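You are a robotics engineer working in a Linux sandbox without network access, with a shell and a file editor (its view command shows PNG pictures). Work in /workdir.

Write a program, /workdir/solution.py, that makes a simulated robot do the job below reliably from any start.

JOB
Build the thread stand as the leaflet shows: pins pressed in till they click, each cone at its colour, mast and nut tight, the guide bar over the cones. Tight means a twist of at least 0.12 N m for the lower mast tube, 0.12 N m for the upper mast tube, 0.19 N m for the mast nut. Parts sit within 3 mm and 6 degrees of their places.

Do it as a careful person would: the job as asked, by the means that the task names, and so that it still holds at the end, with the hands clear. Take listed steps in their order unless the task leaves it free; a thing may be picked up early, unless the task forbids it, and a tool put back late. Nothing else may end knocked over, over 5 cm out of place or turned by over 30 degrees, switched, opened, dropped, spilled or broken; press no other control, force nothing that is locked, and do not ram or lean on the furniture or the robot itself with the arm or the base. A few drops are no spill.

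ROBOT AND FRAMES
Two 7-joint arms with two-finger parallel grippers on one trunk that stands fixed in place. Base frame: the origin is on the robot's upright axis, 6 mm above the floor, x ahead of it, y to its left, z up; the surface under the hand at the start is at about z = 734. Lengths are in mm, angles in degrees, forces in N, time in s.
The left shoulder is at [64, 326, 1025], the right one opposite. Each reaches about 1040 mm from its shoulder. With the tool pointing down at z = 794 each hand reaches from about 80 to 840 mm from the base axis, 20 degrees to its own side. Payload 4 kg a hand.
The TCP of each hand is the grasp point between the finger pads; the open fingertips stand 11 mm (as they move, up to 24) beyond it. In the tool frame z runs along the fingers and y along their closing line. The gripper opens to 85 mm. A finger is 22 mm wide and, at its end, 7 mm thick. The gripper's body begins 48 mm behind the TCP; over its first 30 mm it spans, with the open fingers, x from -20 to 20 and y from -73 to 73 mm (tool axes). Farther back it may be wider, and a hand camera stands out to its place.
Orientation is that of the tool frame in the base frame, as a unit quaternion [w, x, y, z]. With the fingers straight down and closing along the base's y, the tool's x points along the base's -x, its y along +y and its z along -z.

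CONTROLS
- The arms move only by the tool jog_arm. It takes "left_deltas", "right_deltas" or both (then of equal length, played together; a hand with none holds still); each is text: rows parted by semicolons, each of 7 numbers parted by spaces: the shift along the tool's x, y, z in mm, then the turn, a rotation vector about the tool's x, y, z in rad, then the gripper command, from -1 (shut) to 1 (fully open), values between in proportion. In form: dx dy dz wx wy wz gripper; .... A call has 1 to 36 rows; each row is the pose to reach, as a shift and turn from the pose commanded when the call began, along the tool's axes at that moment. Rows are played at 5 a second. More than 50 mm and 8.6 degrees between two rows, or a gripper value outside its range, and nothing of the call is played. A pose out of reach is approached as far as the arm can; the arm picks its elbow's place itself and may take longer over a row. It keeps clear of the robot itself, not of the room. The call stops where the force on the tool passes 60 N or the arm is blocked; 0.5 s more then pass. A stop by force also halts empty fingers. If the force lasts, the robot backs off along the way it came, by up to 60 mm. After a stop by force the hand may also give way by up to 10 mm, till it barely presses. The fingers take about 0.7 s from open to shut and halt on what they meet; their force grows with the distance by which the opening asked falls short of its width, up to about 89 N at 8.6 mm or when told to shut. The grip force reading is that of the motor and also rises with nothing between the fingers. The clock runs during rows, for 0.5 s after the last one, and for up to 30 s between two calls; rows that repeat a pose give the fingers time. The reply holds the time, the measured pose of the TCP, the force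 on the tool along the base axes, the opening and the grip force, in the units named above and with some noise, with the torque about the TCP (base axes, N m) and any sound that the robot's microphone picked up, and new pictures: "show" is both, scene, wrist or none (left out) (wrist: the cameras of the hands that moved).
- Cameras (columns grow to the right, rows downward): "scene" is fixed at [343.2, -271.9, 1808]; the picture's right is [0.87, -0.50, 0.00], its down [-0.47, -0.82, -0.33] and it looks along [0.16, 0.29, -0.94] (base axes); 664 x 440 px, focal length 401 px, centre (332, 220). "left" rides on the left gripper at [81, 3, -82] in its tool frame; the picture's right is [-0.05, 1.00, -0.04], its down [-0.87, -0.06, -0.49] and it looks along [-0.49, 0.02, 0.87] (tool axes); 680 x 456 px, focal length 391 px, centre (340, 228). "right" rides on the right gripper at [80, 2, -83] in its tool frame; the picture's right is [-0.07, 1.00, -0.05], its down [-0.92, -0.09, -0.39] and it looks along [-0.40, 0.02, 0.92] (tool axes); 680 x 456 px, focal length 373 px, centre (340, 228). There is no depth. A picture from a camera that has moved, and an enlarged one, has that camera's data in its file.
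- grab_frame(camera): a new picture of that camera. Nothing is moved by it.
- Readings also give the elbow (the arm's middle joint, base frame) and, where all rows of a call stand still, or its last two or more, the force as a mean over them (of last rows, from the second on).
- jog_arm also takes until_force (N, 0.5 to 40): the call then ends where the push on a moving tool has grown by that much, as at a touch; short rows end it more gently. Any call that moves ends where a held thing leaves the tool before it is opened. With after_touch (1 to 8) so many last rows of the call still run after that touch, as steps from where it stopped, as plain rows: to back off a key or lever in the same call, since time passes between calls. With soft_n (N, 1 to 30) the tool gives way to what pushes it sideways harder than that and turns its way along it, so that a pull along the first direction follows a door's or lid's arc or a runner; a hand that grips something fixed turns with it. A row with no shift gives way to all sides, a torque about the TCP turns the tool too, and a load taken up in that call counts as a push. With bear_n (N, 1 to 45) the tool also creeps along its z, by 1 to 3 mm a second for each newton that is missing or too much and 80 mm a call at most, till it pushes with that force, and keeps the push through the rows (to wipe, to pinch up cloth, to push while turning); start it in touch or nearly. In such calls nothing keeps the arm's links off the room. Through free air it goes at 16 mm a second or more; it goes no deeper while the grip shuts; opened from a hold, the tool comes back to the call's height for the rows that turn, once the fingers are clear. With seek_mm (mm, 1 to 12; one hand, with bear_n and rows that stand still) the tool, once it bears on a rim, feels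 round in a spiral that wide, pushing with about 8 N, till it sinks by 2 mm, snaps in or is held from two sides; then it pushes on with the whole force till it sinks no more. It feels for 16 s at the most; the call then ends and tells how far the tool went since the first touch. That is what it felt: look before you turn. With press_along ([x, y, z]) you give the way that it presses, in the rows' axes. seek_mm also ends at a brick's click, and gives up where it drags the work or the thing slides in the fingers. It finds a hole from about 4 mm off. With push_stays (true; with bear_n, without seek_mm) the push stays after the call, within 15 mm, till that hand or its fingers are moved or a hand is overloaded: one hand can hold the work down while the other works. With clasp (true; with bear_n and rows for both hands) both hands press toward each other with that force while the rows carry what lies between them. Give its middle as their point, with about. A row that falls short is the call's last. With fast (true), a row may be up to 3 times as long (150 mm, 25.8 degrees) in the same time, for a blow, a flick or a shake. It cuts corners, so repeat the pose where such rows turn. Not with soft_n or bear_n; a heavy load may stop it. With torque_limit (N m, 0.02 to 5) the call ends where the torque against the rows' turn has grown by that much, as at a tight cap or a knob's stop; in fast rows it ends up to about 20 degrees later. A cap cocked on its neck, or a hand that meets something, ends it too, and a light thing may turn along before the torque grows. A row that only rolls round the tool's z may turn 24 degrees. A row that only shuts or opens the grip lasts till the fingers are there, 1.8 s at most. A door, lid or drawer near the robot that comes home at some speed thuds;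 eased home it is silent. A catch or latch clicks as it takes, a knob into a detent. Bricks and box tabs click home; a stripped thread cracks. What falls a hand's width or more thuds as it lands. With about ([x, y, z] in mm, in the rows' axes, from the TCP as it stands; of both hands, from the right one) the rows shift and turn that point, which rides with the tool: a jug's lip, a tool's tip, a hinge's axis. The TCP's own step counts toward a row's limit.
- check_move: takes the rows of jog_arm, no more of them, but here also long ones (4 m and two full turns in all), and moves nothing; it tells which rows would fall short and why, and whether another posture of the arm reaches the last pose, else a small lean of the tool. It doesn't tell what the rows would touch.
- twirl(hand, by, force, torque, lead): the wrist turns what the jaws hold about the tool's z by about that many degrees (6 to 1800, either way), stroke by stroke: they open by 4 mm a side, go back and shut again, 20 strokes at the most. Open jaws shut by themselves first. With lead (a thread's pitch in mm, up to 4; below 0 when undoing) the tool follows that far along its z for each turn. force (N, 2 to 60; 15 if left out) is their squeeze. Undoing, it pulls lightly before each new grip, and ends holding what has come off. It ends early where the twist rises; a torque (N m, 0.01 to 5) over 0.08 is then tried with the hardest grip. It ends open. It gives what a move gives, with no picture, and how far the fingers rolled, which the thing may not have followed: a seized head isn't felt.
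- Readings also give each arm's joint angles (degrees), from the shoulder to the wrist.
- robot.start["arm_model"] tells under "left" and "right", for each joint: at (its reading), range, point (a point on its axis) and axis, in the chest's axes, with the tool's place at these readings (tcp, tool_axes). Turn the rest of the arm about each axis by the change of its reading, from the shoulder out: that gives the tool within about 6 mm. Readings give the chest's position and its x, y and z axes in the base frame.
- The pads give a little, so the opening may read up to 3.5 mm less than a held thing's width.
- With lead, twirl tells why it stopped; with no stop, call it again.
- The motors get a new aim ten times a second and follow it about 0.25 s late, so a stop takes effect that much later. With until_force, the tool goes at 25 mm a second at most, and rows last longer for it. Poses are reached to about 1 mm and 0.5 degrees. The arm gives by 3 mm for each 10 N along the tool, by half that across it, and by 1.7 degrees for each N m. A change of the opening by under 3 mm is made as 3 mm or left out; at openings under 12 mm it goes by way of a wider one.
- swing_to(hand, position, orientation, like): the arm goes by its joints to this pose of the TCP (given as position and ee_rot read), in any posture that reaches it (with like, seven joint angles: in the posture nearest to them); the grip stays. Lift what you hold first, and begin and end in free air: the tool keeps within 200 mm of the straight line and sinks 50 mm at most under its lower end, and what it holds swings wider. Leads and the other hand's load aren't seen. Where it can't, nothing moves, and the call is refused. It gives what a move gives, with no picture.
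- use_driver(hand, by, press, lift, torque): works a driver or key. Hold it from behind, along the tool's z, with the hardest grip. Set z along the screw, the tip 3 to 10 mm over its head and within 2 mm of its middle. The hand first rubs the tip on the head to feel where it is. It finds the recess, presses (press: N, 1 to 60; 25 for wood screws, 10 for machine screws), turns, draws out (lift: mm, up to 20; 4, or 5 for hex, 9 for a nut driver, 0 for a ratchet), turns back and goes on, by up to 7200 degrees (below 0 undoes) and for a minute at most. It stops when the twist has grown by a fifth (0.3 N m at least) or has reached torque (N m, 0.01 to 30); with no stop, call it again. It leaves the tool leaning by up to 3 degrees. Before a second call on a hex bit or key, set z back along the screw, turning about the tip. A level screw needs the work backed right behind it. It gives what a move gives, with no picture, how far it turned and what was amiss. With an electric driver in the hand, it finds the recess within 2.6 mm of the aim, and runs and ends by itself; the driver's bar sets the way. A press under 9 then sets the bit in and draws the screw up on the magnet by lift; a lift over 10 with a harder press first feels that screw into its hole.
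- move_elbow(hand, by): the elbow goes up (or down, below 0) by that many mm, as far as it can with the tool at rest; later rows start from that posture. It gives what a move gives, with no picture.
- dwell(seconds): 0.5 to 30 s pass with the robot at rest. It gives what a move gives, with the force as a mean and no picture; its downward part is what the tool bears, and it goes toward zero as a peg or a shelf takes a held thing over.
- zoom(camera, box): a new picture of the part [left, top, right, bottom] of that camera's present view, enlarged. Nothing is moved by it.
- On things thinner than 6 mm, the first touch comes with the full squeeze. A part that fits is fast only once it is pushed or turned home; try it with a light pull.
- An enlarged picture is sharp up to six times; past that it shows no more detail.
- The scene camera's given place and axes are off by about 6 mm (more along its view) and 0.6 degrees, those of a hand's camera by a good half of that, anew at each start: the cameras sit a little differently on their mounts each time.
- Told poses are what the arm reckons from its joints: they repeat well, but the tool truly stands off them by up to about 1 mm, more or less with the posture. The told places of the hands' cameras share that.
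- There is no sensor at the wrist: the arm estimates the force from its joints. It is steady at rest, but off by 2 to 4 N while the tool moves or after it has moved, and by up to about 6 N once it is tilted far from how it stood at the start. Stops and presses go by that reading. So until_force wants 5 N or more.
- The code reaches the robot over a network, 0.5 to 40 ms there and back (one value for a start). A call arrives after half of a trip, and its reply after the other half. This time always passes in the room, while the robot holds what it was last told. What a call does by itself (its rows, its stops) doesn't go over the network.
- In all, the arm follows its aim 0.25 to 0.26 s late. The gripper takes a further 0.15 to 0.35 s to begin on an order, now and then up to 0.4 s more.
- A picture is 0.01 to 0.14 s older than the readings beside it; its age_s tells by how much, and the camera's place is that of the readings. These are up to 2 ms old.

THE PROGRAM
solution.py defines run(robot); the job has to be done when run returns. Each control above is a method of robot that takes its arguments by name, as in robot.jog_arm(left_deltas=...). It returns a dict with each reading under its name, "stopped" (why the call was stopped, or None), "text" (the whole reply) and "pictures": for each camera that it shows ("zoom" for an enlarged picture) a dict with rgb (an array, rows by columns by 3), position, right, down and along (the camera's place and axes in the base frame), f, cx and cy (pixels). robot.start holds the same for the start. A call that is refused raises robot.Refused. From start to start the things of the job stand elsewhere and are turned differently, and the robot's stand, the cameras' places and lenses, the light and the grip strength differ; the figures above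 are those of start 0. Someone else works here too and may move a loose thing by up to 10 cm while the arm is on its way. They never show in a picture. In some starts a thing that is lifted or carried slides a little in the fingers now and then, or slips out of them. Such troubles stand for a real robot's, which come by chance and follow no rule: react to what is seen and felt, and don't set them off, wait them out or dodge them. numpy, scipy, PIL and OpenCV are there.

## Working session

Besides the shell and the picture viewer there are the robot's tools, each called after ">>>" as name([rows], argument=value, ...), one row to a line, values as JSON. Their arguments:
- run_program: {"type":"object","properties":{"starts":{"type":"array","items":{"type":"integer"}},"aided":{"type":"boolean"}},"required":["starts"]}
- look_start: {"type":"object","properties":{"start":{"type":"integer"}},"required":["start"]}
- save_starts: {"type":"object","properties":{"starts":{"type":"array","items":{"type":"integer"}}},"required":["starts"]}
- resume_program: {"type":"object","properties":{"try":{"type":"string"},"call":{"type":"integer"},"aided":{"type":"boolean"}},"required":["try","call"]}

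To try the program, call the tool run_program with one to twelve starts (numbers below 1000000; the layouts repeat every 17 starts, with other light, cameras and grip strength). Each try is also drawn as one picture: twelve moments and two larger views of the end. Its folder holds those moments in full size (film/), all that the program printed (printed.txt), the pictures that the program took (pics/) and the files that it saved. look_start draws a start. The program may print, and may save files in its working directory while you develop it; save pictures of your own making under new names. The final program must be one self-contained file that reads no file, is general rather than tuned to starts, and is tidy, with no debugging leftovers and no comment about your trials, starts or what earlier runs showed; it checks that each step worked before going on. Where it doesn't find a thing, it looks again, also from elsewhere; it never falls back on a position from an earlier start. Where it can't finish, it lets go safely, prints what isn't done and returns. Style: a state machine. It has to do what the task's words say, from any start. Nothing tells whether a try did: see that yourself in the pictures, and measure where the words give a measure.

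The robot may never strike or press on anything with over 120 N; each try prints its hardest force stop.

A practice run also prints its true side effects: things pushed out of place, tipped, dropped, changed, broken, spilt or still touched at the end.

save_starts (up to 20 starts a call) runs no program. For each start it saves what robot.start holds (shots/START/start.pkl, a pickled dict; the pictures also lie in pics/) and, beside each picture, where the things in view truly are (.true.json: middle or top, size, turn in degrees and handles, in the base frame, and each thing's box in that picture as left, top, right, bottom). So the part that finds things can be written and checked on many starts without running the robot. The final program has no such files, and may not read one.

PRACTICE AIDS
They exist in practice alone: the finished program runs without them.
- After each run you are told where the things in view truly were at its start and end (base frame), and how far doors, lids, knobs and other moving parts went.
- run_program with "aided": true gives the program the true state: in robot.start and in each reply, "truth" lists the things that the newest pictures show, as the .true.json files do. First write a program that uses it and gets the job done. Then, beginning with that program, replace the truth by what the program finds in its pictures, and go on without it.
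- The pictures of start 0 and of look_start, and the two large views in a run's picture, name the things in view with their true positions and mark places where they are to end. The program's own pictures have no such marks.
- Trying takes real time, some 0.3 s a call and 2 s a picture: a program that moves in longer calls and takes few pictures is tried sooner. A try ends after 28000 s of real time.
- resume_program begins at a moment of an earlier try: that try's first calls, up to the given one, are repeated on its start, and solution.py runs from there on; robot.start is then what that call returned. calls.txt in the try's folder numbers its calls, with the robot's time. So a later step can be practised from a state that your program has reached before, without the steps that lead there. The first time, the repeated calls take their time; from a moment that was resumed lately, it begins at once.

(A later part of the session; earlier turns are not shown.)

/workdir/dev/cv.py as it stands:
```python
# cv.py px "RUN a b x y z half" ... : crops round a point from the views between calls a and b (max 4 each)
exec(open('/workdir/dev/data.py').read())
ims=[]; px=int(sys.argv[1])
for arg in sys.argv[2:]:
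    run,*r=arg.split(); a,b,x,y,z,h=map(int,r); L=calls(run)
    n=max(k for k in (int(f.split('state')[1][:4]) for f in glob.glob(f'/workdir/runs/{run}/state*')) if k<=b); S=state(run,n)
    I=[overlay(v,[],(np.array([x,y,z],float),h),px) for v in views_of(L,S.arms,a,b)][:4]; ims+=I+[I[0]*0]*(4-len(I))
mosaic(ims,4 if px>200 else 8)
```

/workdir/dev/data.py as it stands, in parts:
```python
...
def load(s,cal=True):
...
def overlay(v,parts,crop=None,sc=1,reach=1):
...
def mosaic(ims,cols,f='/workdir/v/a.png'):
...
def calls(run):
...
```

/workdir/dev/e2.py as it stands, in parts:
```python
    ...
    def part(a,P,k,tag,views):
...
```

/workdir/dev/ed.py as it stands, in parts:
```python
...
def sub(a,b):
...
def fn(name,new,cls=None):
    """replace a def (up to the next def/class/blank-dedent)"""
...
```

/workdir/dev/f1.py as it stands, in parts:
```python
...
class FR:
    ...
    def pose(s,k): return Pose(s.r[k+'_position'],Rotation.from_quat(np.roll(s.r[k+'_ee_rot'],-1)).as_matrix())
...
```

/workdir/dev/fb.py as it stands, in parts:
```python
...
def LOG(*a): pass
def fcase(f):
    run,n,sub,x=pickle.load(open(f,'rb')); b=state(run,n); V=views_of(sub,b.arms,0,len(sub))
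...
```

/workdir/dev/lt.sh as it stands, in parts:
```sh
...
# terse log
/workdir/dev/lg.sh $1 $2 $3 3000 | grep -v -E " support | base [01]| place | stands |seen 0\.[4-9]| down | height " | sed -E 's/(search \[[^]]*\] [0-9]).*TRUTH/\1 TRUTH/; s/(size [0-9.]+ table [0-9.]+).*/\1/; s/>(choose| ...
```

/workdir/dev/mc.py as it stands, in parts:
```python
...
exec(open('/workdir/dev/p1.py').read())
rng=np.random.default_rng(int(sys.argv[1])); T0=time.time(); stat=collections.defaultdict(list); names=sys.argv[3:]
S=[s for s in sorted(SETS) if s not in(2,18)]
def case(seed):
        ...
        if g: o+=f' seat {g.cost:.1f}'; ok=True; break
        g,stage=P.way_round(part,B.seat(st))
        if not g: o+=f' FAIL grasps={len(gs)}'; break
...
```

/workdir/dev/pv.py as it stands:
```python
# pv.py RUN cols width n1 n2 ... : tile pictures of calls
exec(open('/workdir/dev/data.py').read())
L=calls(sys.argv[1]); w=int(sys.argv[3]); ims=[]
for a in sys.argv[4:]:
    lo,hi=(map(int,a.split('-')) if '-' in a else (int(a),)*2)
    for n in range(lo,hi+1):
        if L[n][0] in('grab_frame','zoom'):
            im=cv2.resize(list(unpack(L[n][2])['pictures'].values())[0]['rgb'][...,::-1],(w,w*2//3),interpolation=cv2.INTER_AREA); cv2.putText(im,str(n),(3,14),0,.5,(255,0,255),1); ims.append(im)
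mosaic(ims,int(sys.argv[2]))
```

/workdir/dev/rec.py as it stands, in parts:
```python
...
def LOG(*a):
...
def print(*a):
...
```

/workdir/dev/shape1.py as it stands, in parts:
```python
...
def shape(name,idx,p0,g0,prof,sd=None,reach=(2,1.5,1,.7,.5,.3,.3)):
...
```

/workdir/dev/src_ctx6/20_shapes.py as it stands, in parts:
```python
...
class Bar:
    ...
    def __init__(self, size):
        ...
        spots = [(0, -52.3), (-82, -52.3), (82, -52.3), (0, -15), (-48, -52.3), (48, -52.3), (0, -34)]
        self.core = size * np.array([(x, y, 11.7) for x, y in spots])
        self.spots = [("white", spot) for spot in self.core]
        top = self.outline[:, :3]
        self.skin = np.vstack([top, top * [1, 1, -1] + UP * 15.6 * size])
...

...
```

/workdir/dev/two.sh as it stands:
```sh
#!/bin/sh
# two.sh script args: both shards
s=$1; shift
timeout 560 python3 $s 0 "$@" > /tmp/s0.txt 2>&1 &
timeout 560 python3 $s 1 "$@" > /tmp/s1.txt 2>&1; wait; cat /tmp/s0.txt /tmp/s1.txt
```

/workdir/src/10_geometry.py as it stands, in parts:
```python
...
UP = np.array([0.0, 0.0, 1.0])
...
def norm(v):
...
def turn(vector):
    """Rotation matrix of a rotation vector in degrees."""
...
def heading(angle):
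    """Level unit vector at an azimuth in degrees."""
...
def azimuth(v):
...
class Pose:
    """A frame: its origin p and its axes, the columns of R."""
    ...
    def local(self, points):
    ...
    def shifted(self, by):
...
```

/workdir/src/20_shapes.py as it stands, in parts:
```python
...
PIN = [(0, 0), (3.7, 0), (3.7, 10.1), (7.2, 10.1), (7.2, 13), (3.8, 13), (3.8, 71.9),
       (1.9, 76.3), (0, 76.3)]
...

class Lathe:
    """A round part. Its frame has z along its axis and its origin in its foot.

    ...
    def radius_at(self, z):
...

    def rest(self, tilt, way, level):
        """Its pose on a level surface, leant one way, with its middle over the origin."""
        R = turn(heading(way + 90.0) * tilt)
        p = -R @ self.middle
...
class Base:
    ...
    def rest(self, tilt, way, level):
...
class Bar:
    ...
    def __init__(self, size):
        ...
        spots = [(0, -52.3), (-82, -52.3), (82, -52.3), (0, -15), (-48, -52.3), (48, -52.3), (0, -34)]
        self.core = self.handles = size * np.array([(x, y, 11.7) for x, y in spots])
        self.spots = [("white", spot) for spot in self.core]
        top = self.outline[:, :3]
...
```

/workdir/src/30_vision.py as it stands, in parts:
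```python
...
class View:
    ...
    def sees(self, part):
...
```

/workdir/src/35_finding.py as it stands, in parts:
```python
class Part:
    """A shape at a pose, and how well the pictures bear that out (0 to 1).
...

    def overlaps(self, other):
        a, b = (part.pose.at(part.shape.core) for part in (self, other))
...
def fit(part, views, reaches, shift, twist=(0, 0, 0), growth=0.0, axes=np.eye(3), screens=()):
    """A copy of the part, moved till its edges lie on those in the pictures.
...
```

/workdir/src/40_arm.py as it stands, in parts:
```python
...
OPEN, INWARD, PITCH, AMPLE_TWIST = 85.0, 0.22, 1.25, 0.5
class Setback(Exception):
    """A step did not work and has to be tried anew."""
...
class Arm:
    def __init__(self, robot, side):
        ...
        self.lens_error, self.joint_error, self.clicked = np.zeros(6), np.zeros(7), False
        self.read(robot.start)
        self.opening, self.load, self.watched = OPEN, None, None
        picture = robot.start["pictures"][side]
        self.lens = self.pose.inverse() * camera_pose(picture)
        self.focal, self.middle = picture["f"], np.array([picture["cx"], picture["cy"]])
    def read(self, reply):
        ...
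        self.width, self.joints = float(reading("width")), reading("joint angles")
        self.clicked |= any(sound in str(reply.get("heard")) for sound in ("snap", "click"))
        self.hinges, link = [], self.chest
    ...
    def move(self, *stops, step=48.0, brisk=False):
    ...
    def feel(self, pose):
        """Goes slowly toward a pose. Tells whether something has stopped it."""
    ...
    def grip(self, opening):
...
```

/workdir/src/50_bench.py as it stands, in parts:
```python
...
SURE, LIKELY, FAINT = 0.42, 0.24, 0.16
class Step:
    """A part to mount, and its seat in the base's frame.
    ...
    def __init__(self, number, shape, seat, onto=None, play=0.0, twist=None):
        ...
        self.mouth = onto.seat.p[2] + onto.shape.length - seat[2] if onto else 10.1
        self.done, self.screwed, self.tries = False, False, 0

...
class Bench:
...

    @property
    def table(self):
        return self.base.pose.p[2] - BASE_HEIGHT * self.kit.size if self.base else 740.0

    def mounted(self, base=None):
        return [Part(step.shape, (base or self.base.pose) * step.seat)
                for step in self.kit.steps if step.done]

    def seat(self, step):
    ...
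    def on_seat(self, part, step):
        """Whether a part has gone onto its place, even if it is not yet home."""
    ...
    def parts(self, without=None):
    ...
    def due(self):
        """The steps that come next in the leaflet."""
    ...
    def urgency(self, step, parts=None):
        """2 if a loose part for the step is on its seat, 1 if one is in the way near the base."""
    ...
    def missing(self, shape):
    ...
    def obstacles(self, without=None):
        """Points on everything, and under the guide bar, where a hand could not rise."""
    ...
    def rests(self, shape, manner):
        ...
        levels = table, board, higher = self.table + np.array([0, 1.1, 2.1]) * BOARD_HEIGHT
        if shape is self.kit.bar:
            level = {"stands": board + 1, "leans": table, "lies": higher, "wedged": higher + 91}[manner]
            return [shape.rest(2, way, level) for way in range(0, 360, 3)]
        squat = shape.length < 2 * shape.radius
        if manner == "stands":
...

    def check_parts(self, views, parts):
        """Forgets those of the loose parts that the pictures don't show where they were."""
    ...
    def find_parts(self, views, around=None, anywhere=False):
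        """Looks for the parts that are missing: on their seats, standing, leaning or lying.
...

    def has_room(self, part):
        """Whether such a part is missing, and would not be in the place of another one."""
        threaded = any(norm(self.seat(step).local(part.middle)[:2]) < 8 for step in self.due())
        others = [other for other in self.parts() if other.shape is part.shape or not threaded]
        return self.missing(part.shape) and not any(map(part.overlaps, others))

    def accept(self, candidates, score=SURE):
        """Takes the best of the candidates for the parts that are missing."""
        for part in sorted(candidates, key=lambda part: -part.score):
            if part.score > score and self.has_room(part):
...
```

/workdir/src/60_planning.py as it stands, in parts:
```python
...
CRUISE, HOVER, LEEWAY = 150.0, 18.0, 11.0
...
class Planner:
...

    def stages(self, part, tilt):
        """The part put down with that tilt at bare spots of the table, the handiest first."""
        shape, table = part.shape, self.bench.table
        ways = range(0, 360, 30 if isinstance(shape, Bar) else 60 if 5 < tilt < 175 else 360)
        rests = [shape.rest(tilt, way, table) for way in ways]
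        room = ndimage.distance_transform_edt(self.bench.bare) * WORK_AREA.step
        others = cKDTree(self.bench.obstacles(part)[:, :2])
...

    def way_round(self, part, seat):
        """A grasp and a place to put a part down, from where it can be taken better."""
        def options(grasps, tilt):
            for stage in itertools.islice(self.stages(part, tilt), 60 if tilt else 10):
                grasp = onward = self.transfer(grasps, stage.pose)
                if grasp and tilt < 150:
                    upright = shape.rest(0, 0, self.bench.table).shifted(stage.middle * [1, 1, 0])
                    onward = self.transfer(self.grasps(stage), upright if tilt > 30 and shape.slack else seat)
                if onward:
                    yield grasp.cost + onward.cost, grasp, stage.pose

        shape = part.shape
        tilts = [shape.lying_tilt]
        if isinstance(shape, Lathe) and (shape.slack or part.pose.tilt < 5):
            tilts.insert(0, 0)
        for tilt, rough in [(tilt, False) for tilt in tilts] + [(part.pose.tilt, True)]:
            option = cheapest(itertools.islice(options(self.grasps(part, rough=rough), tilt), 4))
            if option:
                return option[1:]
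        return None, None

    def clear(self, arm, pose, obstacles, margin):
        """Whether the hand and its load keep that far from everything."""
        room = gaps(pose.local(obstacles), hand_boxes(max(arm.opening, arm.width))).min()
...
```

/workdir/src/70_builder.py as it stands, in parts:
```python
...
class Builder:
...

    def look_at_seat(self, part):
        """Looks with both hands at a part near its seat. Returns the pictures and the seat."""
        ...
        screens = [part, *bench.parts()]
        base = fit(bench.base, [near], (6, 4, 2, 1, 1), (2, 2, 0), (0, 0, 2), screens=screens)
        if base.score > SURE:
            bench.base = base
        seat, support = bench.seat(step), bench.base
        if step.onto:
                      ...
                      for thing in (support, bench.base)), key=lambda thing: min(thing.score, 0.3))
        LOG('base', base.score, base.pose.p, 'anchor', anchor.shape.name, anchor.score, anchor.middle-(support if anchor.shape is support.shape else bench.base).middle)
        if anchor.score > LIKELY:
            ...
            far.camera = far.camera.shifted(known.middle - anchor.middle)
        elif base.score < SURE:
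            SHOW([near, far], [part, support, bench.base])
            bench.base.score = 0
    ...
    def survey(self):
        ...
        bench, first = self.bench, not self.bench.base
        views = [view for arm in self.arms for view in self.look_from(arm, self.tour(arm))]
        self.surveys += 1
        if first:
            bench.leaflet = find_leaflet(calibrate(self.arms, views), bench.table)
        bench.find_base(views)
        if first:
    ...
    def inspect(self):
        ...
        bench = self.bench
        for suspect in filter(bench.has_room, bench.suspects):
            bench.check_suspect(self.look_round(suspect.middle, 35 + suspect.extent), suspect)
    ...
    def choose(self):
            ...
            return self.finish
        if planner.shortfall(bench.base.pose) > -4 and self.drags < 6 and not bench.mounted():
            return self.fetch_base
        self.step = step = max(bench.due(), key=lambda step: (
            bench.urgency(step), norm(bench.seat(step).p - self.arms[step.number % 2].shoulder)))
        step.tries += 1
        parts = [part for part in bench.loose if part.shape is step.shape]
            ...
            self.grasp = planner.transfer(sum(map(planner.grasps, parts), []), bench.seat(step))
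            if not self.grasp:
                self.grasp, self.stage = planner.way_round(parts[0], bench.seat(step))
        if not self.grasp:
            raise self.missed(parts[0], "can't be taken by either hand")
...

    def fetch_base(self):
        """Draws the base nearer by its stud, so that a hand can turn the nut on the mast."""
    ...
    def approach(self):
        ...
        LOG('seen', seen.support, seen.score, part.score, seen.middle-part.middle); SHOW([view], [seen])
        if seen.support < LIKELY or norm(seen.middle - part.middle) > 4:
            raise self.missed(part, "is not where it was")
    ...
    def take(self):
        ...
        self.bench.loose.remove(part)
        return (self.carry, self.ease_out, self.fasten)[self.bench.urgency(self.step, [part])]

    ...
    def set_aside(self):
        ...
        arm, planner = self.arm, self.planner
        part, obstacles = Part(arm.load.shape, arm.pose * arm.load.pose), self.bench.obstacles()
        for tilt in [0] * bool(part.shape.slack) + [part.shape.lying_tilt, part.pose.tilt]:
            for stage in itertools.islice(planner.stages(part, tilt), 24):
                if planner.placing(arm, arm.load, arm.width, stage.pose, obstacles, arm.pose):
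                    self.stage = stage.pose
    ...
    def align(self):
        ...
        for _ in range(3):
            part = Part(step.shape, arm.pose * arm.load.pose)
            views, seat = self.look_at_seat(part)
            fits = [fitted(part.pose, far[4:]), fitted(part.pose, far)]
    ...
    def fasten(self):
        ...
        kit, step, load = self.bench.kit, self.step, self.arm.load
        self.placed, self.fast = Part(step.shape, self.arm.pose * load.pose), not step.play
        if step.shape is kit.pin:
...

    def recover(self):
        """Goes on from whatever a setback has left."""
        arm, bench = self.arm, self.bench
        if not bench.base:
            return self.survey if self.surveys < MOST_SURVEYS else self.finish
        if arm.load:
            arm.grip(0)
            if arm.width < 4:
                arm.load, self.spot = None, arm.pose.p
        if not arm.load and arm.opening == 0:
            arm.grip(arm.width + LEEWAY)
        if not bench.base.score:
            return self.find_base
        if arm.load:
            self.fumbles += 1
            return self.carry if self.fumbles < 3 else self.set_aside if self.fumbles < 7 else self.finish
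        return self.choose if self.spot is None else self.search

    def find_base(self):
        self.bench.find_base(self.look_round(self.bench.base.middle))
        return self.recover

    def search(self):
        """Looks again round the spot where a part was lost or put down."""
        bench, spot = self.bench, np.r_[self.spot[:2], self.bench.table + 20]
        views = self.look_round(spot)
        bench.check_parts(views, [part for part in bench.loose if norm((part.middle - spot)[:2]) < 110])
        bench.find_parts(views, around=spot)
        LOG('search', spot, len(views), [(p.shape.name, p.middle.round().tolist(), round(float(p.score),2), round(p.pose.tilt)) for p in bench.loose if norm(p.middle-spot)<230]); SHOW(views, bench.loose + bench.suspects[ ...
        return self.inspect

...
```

```bash
cd /workdir
cat > /tmp/e.py <<'E'
exec(open('dev/ed.py').read())
sub("""        self.clicked |= any(""","""        self.load = None if "left the tool" in str(reply.get("stopped")) else self.load
        self.clicked |= any(""")
sub("""        self.read(robot.start)
        self.opening, self.load, self.watched = OPEN, None, None
""","""        self.opening, self.load, self.watched = OPEN, None, None
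        self.read(robot.start)
""")
fn('recover','''
    def recover(self):
        """Goes on from whatever a setback has left."""
        arm, bench = self.arm, self.bench
        if not bench.base:
            return self.survey if self.surveys < MOST_SURVEYS else self.finish
        if arm.opening == 0:
            arm.grip(0)
            if not arm.load or arm.width < max(4, 0.35 * self.grasp.width):
                arm.load, self.spot = None, arm.pose.p
                arm.grip(arm.width + LEEWAY)
        if not bench.base.score:
            return self.find_base if self.surveys < MOST_SURVEYS else self.finish
        if not arm.load:
            return self.choose if self.spot is None else self.search
        self.fumbles += 1
        return self.lift if self.fumbles < 7 else self.finish
''')
fn('ease_out','''
    def lift(self):
        """Lifts a part gently if it is at the stand, and leaves it if it is caught there."""
        arm, step, start = self.arm, self.step, self.arm.pose
        if self.bench.urgency(step, [arm.held]) and arm.feel(start.shifted(UP * (30 + step.mouth))):
            arm.move(start, step=4)
            arm.load = None
            self.planner.failed.append(start)
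            raise Setback(f"the {step.shape.name} is caught")
        return self.carry if self.fumbles < 3 else self.set_aside
''')
sub("return (self.carry, self.ease_out, self.fasten)[self.bench.urgency(self.step, [part])]","return self.fasten if self.bench.on_seat(part, self.step) and not self.stage else self.lift")
sub("""    @property
    def twisted(self):""","""    @property
    def held(self):
        \"\"\"The load where it now is.\"\"\"
        return Part(self.load.shape, self.pose * self.load.pose)

    @property
    def twisted(self):""")
sub("part, obstacles = Part(arm.load.shape, arm.pose * arm.load.pose), self.bench.obstacles()","part, obstacles = arm.held, self.bench.obstacles()")
sub("            part = Part(step.shape, arm.pose * arm.load.pose)\n","            part = arm.held\n")
sub("self.placed, self.fast = Part(step.shape, self.arm.pose * load.pose), not step.play","self.placed, self.fast = self.arm.held, not step.play")
fn('find_base','''
    def find_base(self):
        """Looks for the base round where it was, then all over the table."""
        try:
            self.bench.find_base(self.look_round(self.bench.base.middle))
        except Setback:
            self.bench.find_base(self.look_all_over())
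        return self.recover
''','Builder')
sub("""        views = [view for arm in self.arms for view in self.look_from(arm, self.tour(arm))]
        self.surveys += 1
""","""        views = self.look_all_over()
""")
sub("""    def look_at_seat(self, part):""","""    def look_all_over(self):
        views = [view for arm in self.arms for view in self.look_from(arm, self.tour(arm))]
        self.surveys += 1
        return views

    def look_at_seat(self, part):""")
sub("""        views = self.look_round(spot)
        bench.check_parts(""","""        views = self.look_round(spot)
        if sum(view.sees(bench.base) for view in views) > 1 and not bench.check_base(views):
            LOG('BASE MOVED')
            self.find_base()
        bench.check_parts(""")
sub("""    def check_parts(self, views, parts):""","""    def check_base(self, views, *screens):
        \"\"\"Tells whether the pictures show the base about where it was, and follows it.\"\"\"
        base = fit(self.base, views, (6, 4, 2, 1, 1), (2, 2, 0), (0, 0, 2), screens=[*screens, *self.parts()])
        LOG('base', base.score, base.pose.p)
        if base.score > SURE:
            self.base = base
        return self.base is base

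    def check_parts(self, views, parts):""")
sub("""        base = fit(bench.base, [near], (6, 4, 2, 1, 1), (2, 2, 0), (0, 0, 2), screens=screens)
        if base.score > SURE:
            bench.base = base
""","""        base_seen = bench.check_base([near], part)
""")
sub("LOG('base', base.score, base.pose.p, 'anchor',","LOG('anchor',")
sub("        elif base.score < SURE:\n","        elif not base_seen:\n")
sub("if seen.support < LIKELY or norm(seen.middle - part.middle) > 4:","if view.sees(part) and seen.support < LIKELY or norm(seen.middle - part.middle) > 4:")
fn('has_room','''
    def has_room(self, part):
        """Whether such a part is missing, and would not be in the place of another one."""
        kit = self.kit
        poles = self.due() + [step for step in kit.steps if step.shape is kit.lower and part.shape in kit.cones]
        threaded = any(norm(self.seat(step).local(part.middle)[:2]) < 8 for step in poles)
        others = [other for other in self.parts() if other.shape is part.shape or not threaded]
        return self.missing(part.shape) and not any(part.overlaps(other) or other.buries(part) for other in others)
''')
sub("""    def overlaps(self, other):""","""    def buries(self, other):
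        \"\"\"Whether a good piece of the other part would be inside this one.\"\"\"
        points = self.pose.local(other.skin)
        return (isinstance(self.shape, Lathe)
                and np.mean(norm(points[:, :2]) < self.shape.radius_at(points[:, 2]) - 3) > 0.08)

    def overlaps(self, other):""")
sub("        self.core = self.handles = size * np.array([(x, y, 11.7) for x, y in spots])\n","""        self.core = size * np.array([(x, y, 11.7) for x, y in spots])
        self.handles = size * np.array([(0, 0, 7.8), *((x, -52.3, 7.8) for x in (-102, -70, -35, 35, 70, 102))])
""")
E
python3 /tmp/e.py; sed -i 's/ support | base \[01\]/ support | anchor | base [01]/' dev/lt.sh; grep -n "arm.load\b" src/70_builder.py | cut -c1-150 | head -40; python3 dev/fb0.py '025*' | awk '{print $1,$2,$3,$4,$5,$NF}' | cut -c10- | tr '\n' ';'
```

```text
74:                return arm.move(*stops, brisk=not (arm.load or then))
80:        arm.opening = 0 if arm.load else OPEN
92:        for arm in sorted(self.arms, key=lambda arm: (bool(arm.load), norm(target - arm.shoulder))):
292:        arm.load, arm.clicked = Part(part.shape, hold), False
301:            arm.load = None
309:        option = self.planner.placing(arm, arm.load, arm.width, self.stage or self.bench.seat(step),
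327:        self.spot, arm.load = arm.pose.p, None
338:                if planner.placing(arm, arm.load, arm.width, stage.pose, obstacles, arm.pose):
361:            LOG('held', likeliest(fits).score, held.score, arm.pose.local(held.pose.p)-arm.load.pose.p, angle_between(held.pose.axis, part.pose.ax
362:            arm.load.pose = arm.pose.inverse() * held.pose
397:        kit, step, load = self.bench.kit, self.step, self.arm.load
409:        lean, lever = 180 - arm.pose.tilt, norm(arm.load.pose.p)
414:                LOG('press', force, round(lean), round(lever), reply.get('heard'), (arm.pose * arm.load.pose).p - seat.p, reply[arm.side+'_wrist_f
417:            LOG('PUSH', reply.get('heard'), (arm.pose * arm.load.pose).p - seat.p, reply[arm.side+'_wrist_force'], reply['stopped'])
434:        arm.load, self.spot = None, arm.pose.p
442:        arm.load, self.spot = None, arm.pose.p
487:            if not arm.load or arm.width < max(4, 0.35 * self.grasp.width):
488:                arm.load, self.spot = None, arm.pose.p
492:        if not arm.load:
528:            if self.arm.load:
153 125 spool pin [695.0, 20;153 165 spool pin [665.0, 94;153 201 spool pin [667.0, 93;153 236 spool pin [522.0, 93;153 324 lower mast tube 93;153 392 cone holder [686.0, 0;153 444 cone holder [602.0, 0;153 522 green thread cone 3;153 567 yellow thread cone 0;153 603 red thread cone 85;153 651 upper mast tube 93;153 689 upper mast tube 93;153 720 upper mast tube 93;153 753 upper mast tube 0;153 790 thread guide bar 170;153 802 thread guide bar 170;153 899 mast nut [446.0, 0;156 221 spool pin [667.0, 93;156 318 lower mast tube 93;156 417 cone holder [710.0, 3;156 440 cone holder [570.0, 0;156 539 blue thread cone 1;156 582 green thread cone 1;156 625 yellow thread cone 86;156 672 red thread cone 95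;156 694 red thread cone 95;156 730 red thread cone 0;156 769 upper mast tube 93;156 837 thread guide bar 109;161 217 lower mast tube 0;162 124 spool pin [672.0, 0;162 285 lower mast tube 93;162 359 cone holder [613.0, 0;162 414 cone holder [600.0, 0;162 445 cone holder [487.0, 0;162 484 blue thread cone 9;162 540 yellow thread cone 1;162 577 red thread cone 0;162 615 upper mast tube 0;162 691 upper mast tube 93;162 734 upper mast tube 93;162 807 upper mast tube 93;162 867 upper mast tube 93;162 952 upper mast tube 93;162 1074 upper mast tube 93;
```

```bash
cd /workdir && rm dev/cases/025_162_0[7-9]* dev/cases/025_162_1*; cat > /tmp/e.py <<'E'
exec(open('dev/ed.py').read())
sub("""        if self.bench.urgency(step, [arm.held]) and arm.feel(start.shifted(UP * (30 + step.mouth))):
""","""        free = not self.bench.urgency(step, [arm.held]) or self.planner.clear(arm, start, self.bench.obstacles(), 30)
        if not free and arm.feel(start.shifted(UP * (30 + step.mouth))):
""")
sub("""        if shape is self.kit.bar:
            level = {"stands": board + 1, "leans": table, "lies": higher, "wedged": higher + 91}[manner]
            return [shape.rest(2, way, level) for way in range(0, 360, 3)]
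""","""        if shape is self.kit.bar and manner == "wedged":
            return [shape.rest(tilt, way, level, slope) for tilt, way, level, slope in itertools.product(
                range(-78, 90, 20), range(0, 360, 5), (table, higher, higher + 91), range(-42, 43, 6))]
        if shape is self.kit.bar:
            level = {"stands": board + 1, "leans": table, "lies": higher}[manner]
            return [shape.rest(2, way, level) for way in range(0, 360, 3)]
""")
sub("""    def rest(self, tilt, way, level):
        R = turn(UP * way) @ turn([tilt, 0, 0])
""","""    def rest(self, tilt, way, level, slope=0):
        R = Rotation.from_euler("xyz", [tilt, slope, way], degrees=True).as_matrix()
""")
E
python3 /tmp/e.py; cat > /tmp/a.py <<'E'
exec(open('dev/fb.py').read())
b,B,V,x=fcase('dev/cases/025_156_0837.pkl'); sh=b.step.shape; t=time.time()
import cProfile,pstats
def LOG(*a): print(*a)
pr=cProfile.Profile(); pr.enable(); B.find_parts(V,around=b.spot[:2]); pr.disable(); print(time.time()-t)
pstats.Stats(pr).sort_stats('cumtime').print_stats(8)
C=[p for p in B.loose+B.suspects if p.shape is sh]; print([(p.score,p.middle,p.pose.tilt) for p in C])
mosaic([overlay(v,C[:1],(np.array(x['centre']),150),330) for v in V],4)
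E
timeout 570 python3 /tmp/a.py | grep -v '^$' | cut -c1-150
```

```text
stands guide bar [([686.0, 202.0, 973.0], 1, 0.13), ([686.0, 202.0, 977.0], 0, 0.13)]
wedged guide bar [([644.0, 246.0, 809.0], 72, 0.44), ([645.0, 233.0, 841.0], 81, 0.17)]
58.219337463378906
         19768520 function calls (19768507 primitive calls) in 58.210 seconds
   Ordered by: cumulative time
   List reduced from 358 to 8 due to restriction <8>
   ncalls  tottime  percall  cumtime  percall filename:lineno(function)
        1    0.006    0.006   58.210   58.210 /workdir/src/50_bench.py:214(find_parts)
        4    9.221    2.305   56.778   14.194 /workdir/src/35_finding.py:207(guesses)
   206640    8.169    0.000   17.301    0.000 /workdir/src/35_finding.py:150(read)
    29524   12.669    0.000   12.669    0.000 {method 'nonzero' of 'numpy.ndarray' objects}
   211943    2.724    0.000   10.784    0.000 /workdir/src/35_finding.py:139(points)
[(np.float64(0.4427888727493731), array([644.48, 246.17, 808.75]), np.float64(71.70081952994758))]
```

View /workdir/v/a.png

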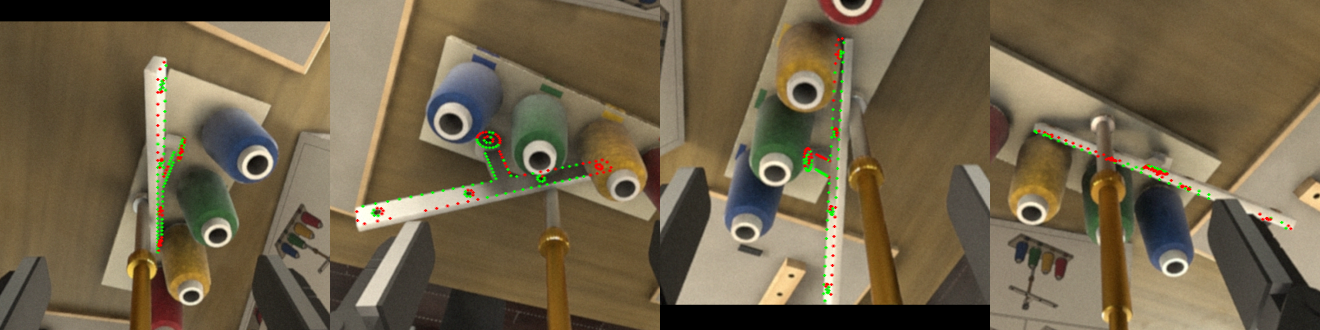

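```bash
cd /workdir && cat > /tmp/e.py <<'E'
exec(open('dev/ed.py').read())
sub("""class Lathe:
""","""def grounded(shape, R, level):
    \"\"\"The pose of a shape that is turned by R and touches a level, with its middle over the origin.\"\"\"
    p = -R @ shape.middle
    p[2] = level - (shape.skin @ R[2]).min()
    return Pose(p, R)


class Lathe:
""")
fn('rest','''
    def rest(self, tilt, way, level):
        return grounded(self, turn(heading(way + 90.0) * tilt), level)
''','Lathe')
fn('rest','''
    def rest(self, tilt, way, level, slope=0):
        return grounded(self, Rotation.from_euler("xyz", [tilt, slope, way], True).as_matrix(), level)
''','Bar')
sub("""    def stages(self, part, tilt):
        \"\"\"The part put down with that tilt at bare spots of the table, the handiest first.\"\"\"
        shape, table = part.shape, self.bench.table
        ways = range(0, 360, 30 if isinstance(shape, Bar) else 60 if 5 < tilt < 175 else 360)
        rests = [shape.rest(tilt, way, table) for way in ways]
""","""    def stages(self, part, stance):
        \"\"\"The part at bare spots of the table, tilted as in the stance; the handiest first.\"\"\"
        shape, table = part.shape, self.bench.table
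        ways = range(0, 360, 30 if isinstance(shape, Bar) else 60 if 5 < stance.tilt < 175 else 360)
        rests = [grounded(shape, turn(UP * way) @ stance.R, table) for way in ways]
""")
fn('way_round','''
    def way_round(self, part, seat):
        """A grasp and a place to put a part down, from where it can be taken better."""
        def options(grasps, stance):
            for stage in itertools.islice(self.stages(part, stance), 10 if stance is upright else 60):
                grasp = onward = self.transfer(grasps, stage.pose)
                if grasp and stance is not part.pose:
                    stood = upright.shifted(stage.middle * [1, 1, 0])
                    onward = self.transfer(self.grasps(stage), stood if stance is flat and shape.slack else seat)
                if onward:
                    yield grasp.cost + onward.cost, grasp, stage.pose

        shape = part.shape
        upright, flat = (shape.rest(tilt, 0, self.bench.table) for tilt in (0, shape.lying_tilt))
        stands = isinstance(shape, Lathe) and (shape.slack or part.pose.tilt < 5)
        for rough, stances in (False, [upright, flat] if stands else [flat]), (True, [part.pose]):
            grasps = self.grasps(part, rough=rough)
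            for stance in stances if grasps else ():
                option = cheapest(itertools.islice(options(grasps, stance), 4))
                if option:
                    return option[1:]
        return None, None
''')
sub("""        for tilt in [0] * bool(part.shape.slack) + [part.shape.lying_tilt, part.pose.tilt]:
            for stage in itertools.islice(planner.stages(part, tilt), 24):
""","""        upright, flat = (part.shape.rest(tilt, 0, 0) for tilt in (0, part.shape.lying_tilt))
        for stance in [upright] * bool(part.shape.slack) + [flat, part.pose]:
            for stage in itertools.islice(planner.stages(part, stance), 24):
""")
sub("""        if not self.grasp:
            raise self.missed(parts[0], "can't be taken by either hand")
""","""        if not self.grasp and step.number > 5 and bench.urgency(step) == 1:
            step.buried = True
            return self.dig_out
        if not self.grasp:
            raise self.missed(parts[0], "can't be taken by either hand")
""")
sub("""        if planner.shortfall(bench.base.pose) > -4 and self.drags < 6 and not bench.mounted():
            return self.fetch_base
""","""        if planner.shortfall(bench.base.pose) > -4 and self.drags < 6 and not bench.mounted():
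            return self.fetch_base
        if any(step.buried and bench.urgency(step) == 1 for step in bench.kit.steps):
            return self.dig_out
""")
sub("""    def fetch_base(self):""","""    def dig_out(self):
        \"\"\"Lifts cones off again till a part that has fallen among them can be put on the table.\"\"\"
        bench, self.fumbles = self.bench, 0
        self.step = step = next(step for step in bench.kit.steps if step.buried and bench.urgency(step) == 1)
        part = next(part for part in bench.loose if part.shape is step.shape)
        step.tries += 1
        self.grasp, self.stage = self.planner.way_round(part, bench.seat(step))
        cones = [other for other in bench.kit.steps if other.done and other.shape in bench.kit.cones]
        for other in sorted(cones, key=lambda other: norm(bench.seat(other).p - part.middle)):
            if not self.grasp:
                self.step, seat = other, bench.seat(other)
                cone, other.done = Part(other.shape, seat), False
                self.grasp, self.stage = self.planner.way_round(cone, seat)
                bench.loose += [cone] if self.grasp else []
                other.done = not self.grasp
        if not self.grasp or step.tries > MOST_TRIES:
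            step.buried = False
            raise self.missed(part, "can't be taken by either hand")
        LOG('DIG', self.step.shape.name, self.grasp.arm.side, self.grasp.cost, self.grasp.rough, self.stage.p)
        self.arm, self.spot = self.grasp.arm, self.grasp.part.middle
        return self.approach

    def fetch_base(self):""")
sub("self.done, self.screwed, self.tries = False, False, 0","self.done, self.screwed, self.buried, self.tries = False, False, False, 0")
E
python3 /tmp/e.py; cat >> dev/data.py <<'E'
Step.buried=False
E
cat > dev/dg.py <<'E'
# planner-only play-through of hard fallen cases
exec(open('dev/mc.py').read().replace("names=sys.argv[3:]","names=[]")); exec('def fcase'+open('dev/fb.py').read().split('def fcase')[1])
def LOG(*a): pass
def play(b,st):
    B=b.bench; o=''; t=time.time()
    for k in range(14):
        try:
            s=b.choose()
            if s==b.dig_out: s=s(); o+=' DIG'
        except Setback as e: o+=' FAIL '+str(e); break
        g=b.grasp; o+=f" {g.part.shape.name[:8]}{'~' if g.rough else ''}{g.cost:.0f}/{180-g.pose.tilt:.0f}"+(f'>{b.stage.tilt:.0f}' if b.stage else '')
        if b.stage:
            g.part.pose=b.stage; sh=g.part.shape
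            if sh is B.kit.bar and b.stage.tilt>5: g.part.pose=sh.rest(3.7,azimuth(b.stage.R[:,0]),B.table).shifted(g.part.middle*[1,1,0])
        else: b.step.done=True; B.loose.remove(g.part)
        if st.done: break
    return o+' %.0fs'%(time.time()-t)
for f in ['025_156_0837','025_153_0790'][int(sys.argv[1])::2]:
    b,B,V,x=fcase(f'dev/cases/{f}.pkl'); B.find_parts(V,around=b.spot[:2]); print(f,play(b,b.step),flush=True)
for seed in [10,118,41,174][int(sys.argv[1])::2]:
    s,A,B,P,st,part,on=case(seed); b=Builder(A[0].robot); b.arms,b.bench,b.planner=A,B,P; print(seed,play(b,st),flush=True)
E
dev/two.sh dev/dg.py
```

```text
025_156_0837  guide ba~2/15>72 guide ba2/5 6s
10  DIG red cone3/45>0 DIG mast nut~8/60>90 red cone3/45 mast nut6/60 49s
41  DIG green co~16/60>0 DIG blue con~5/45>0 DIG red cone3/45>0 DIG yellow c~7/45>0 FAIL the mast nut can't be taken by either hand 51s
025_153_0790  guide ba~6/15>8 guide ba2/10 8s
118  DIG red cone4/45>0 DIG blue con3/45>0 FAIL the mast nut can't be taken by either hand 84s
174  DIG red cone3/45>0 DIG mast nut~7/30>90 red cone3/45 mast nut0/0>90 mast nut3/10>0 mast nut0/0 57s
```

```bash
cd /workdir; ls; wc -l src/*.py
```

```text
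dev
pics
runs
shots
solution.py
src
start0
v
   102 src/10_geometry.py
   178 src/20_shapes.py
   179 src/30_vision.py
   237 src/35_finding.py
   199 src/40_arm.py
   322 src/50_bench.py
   261 src/60_planning.py
   568 src/70_builder.py
  2046 total
```

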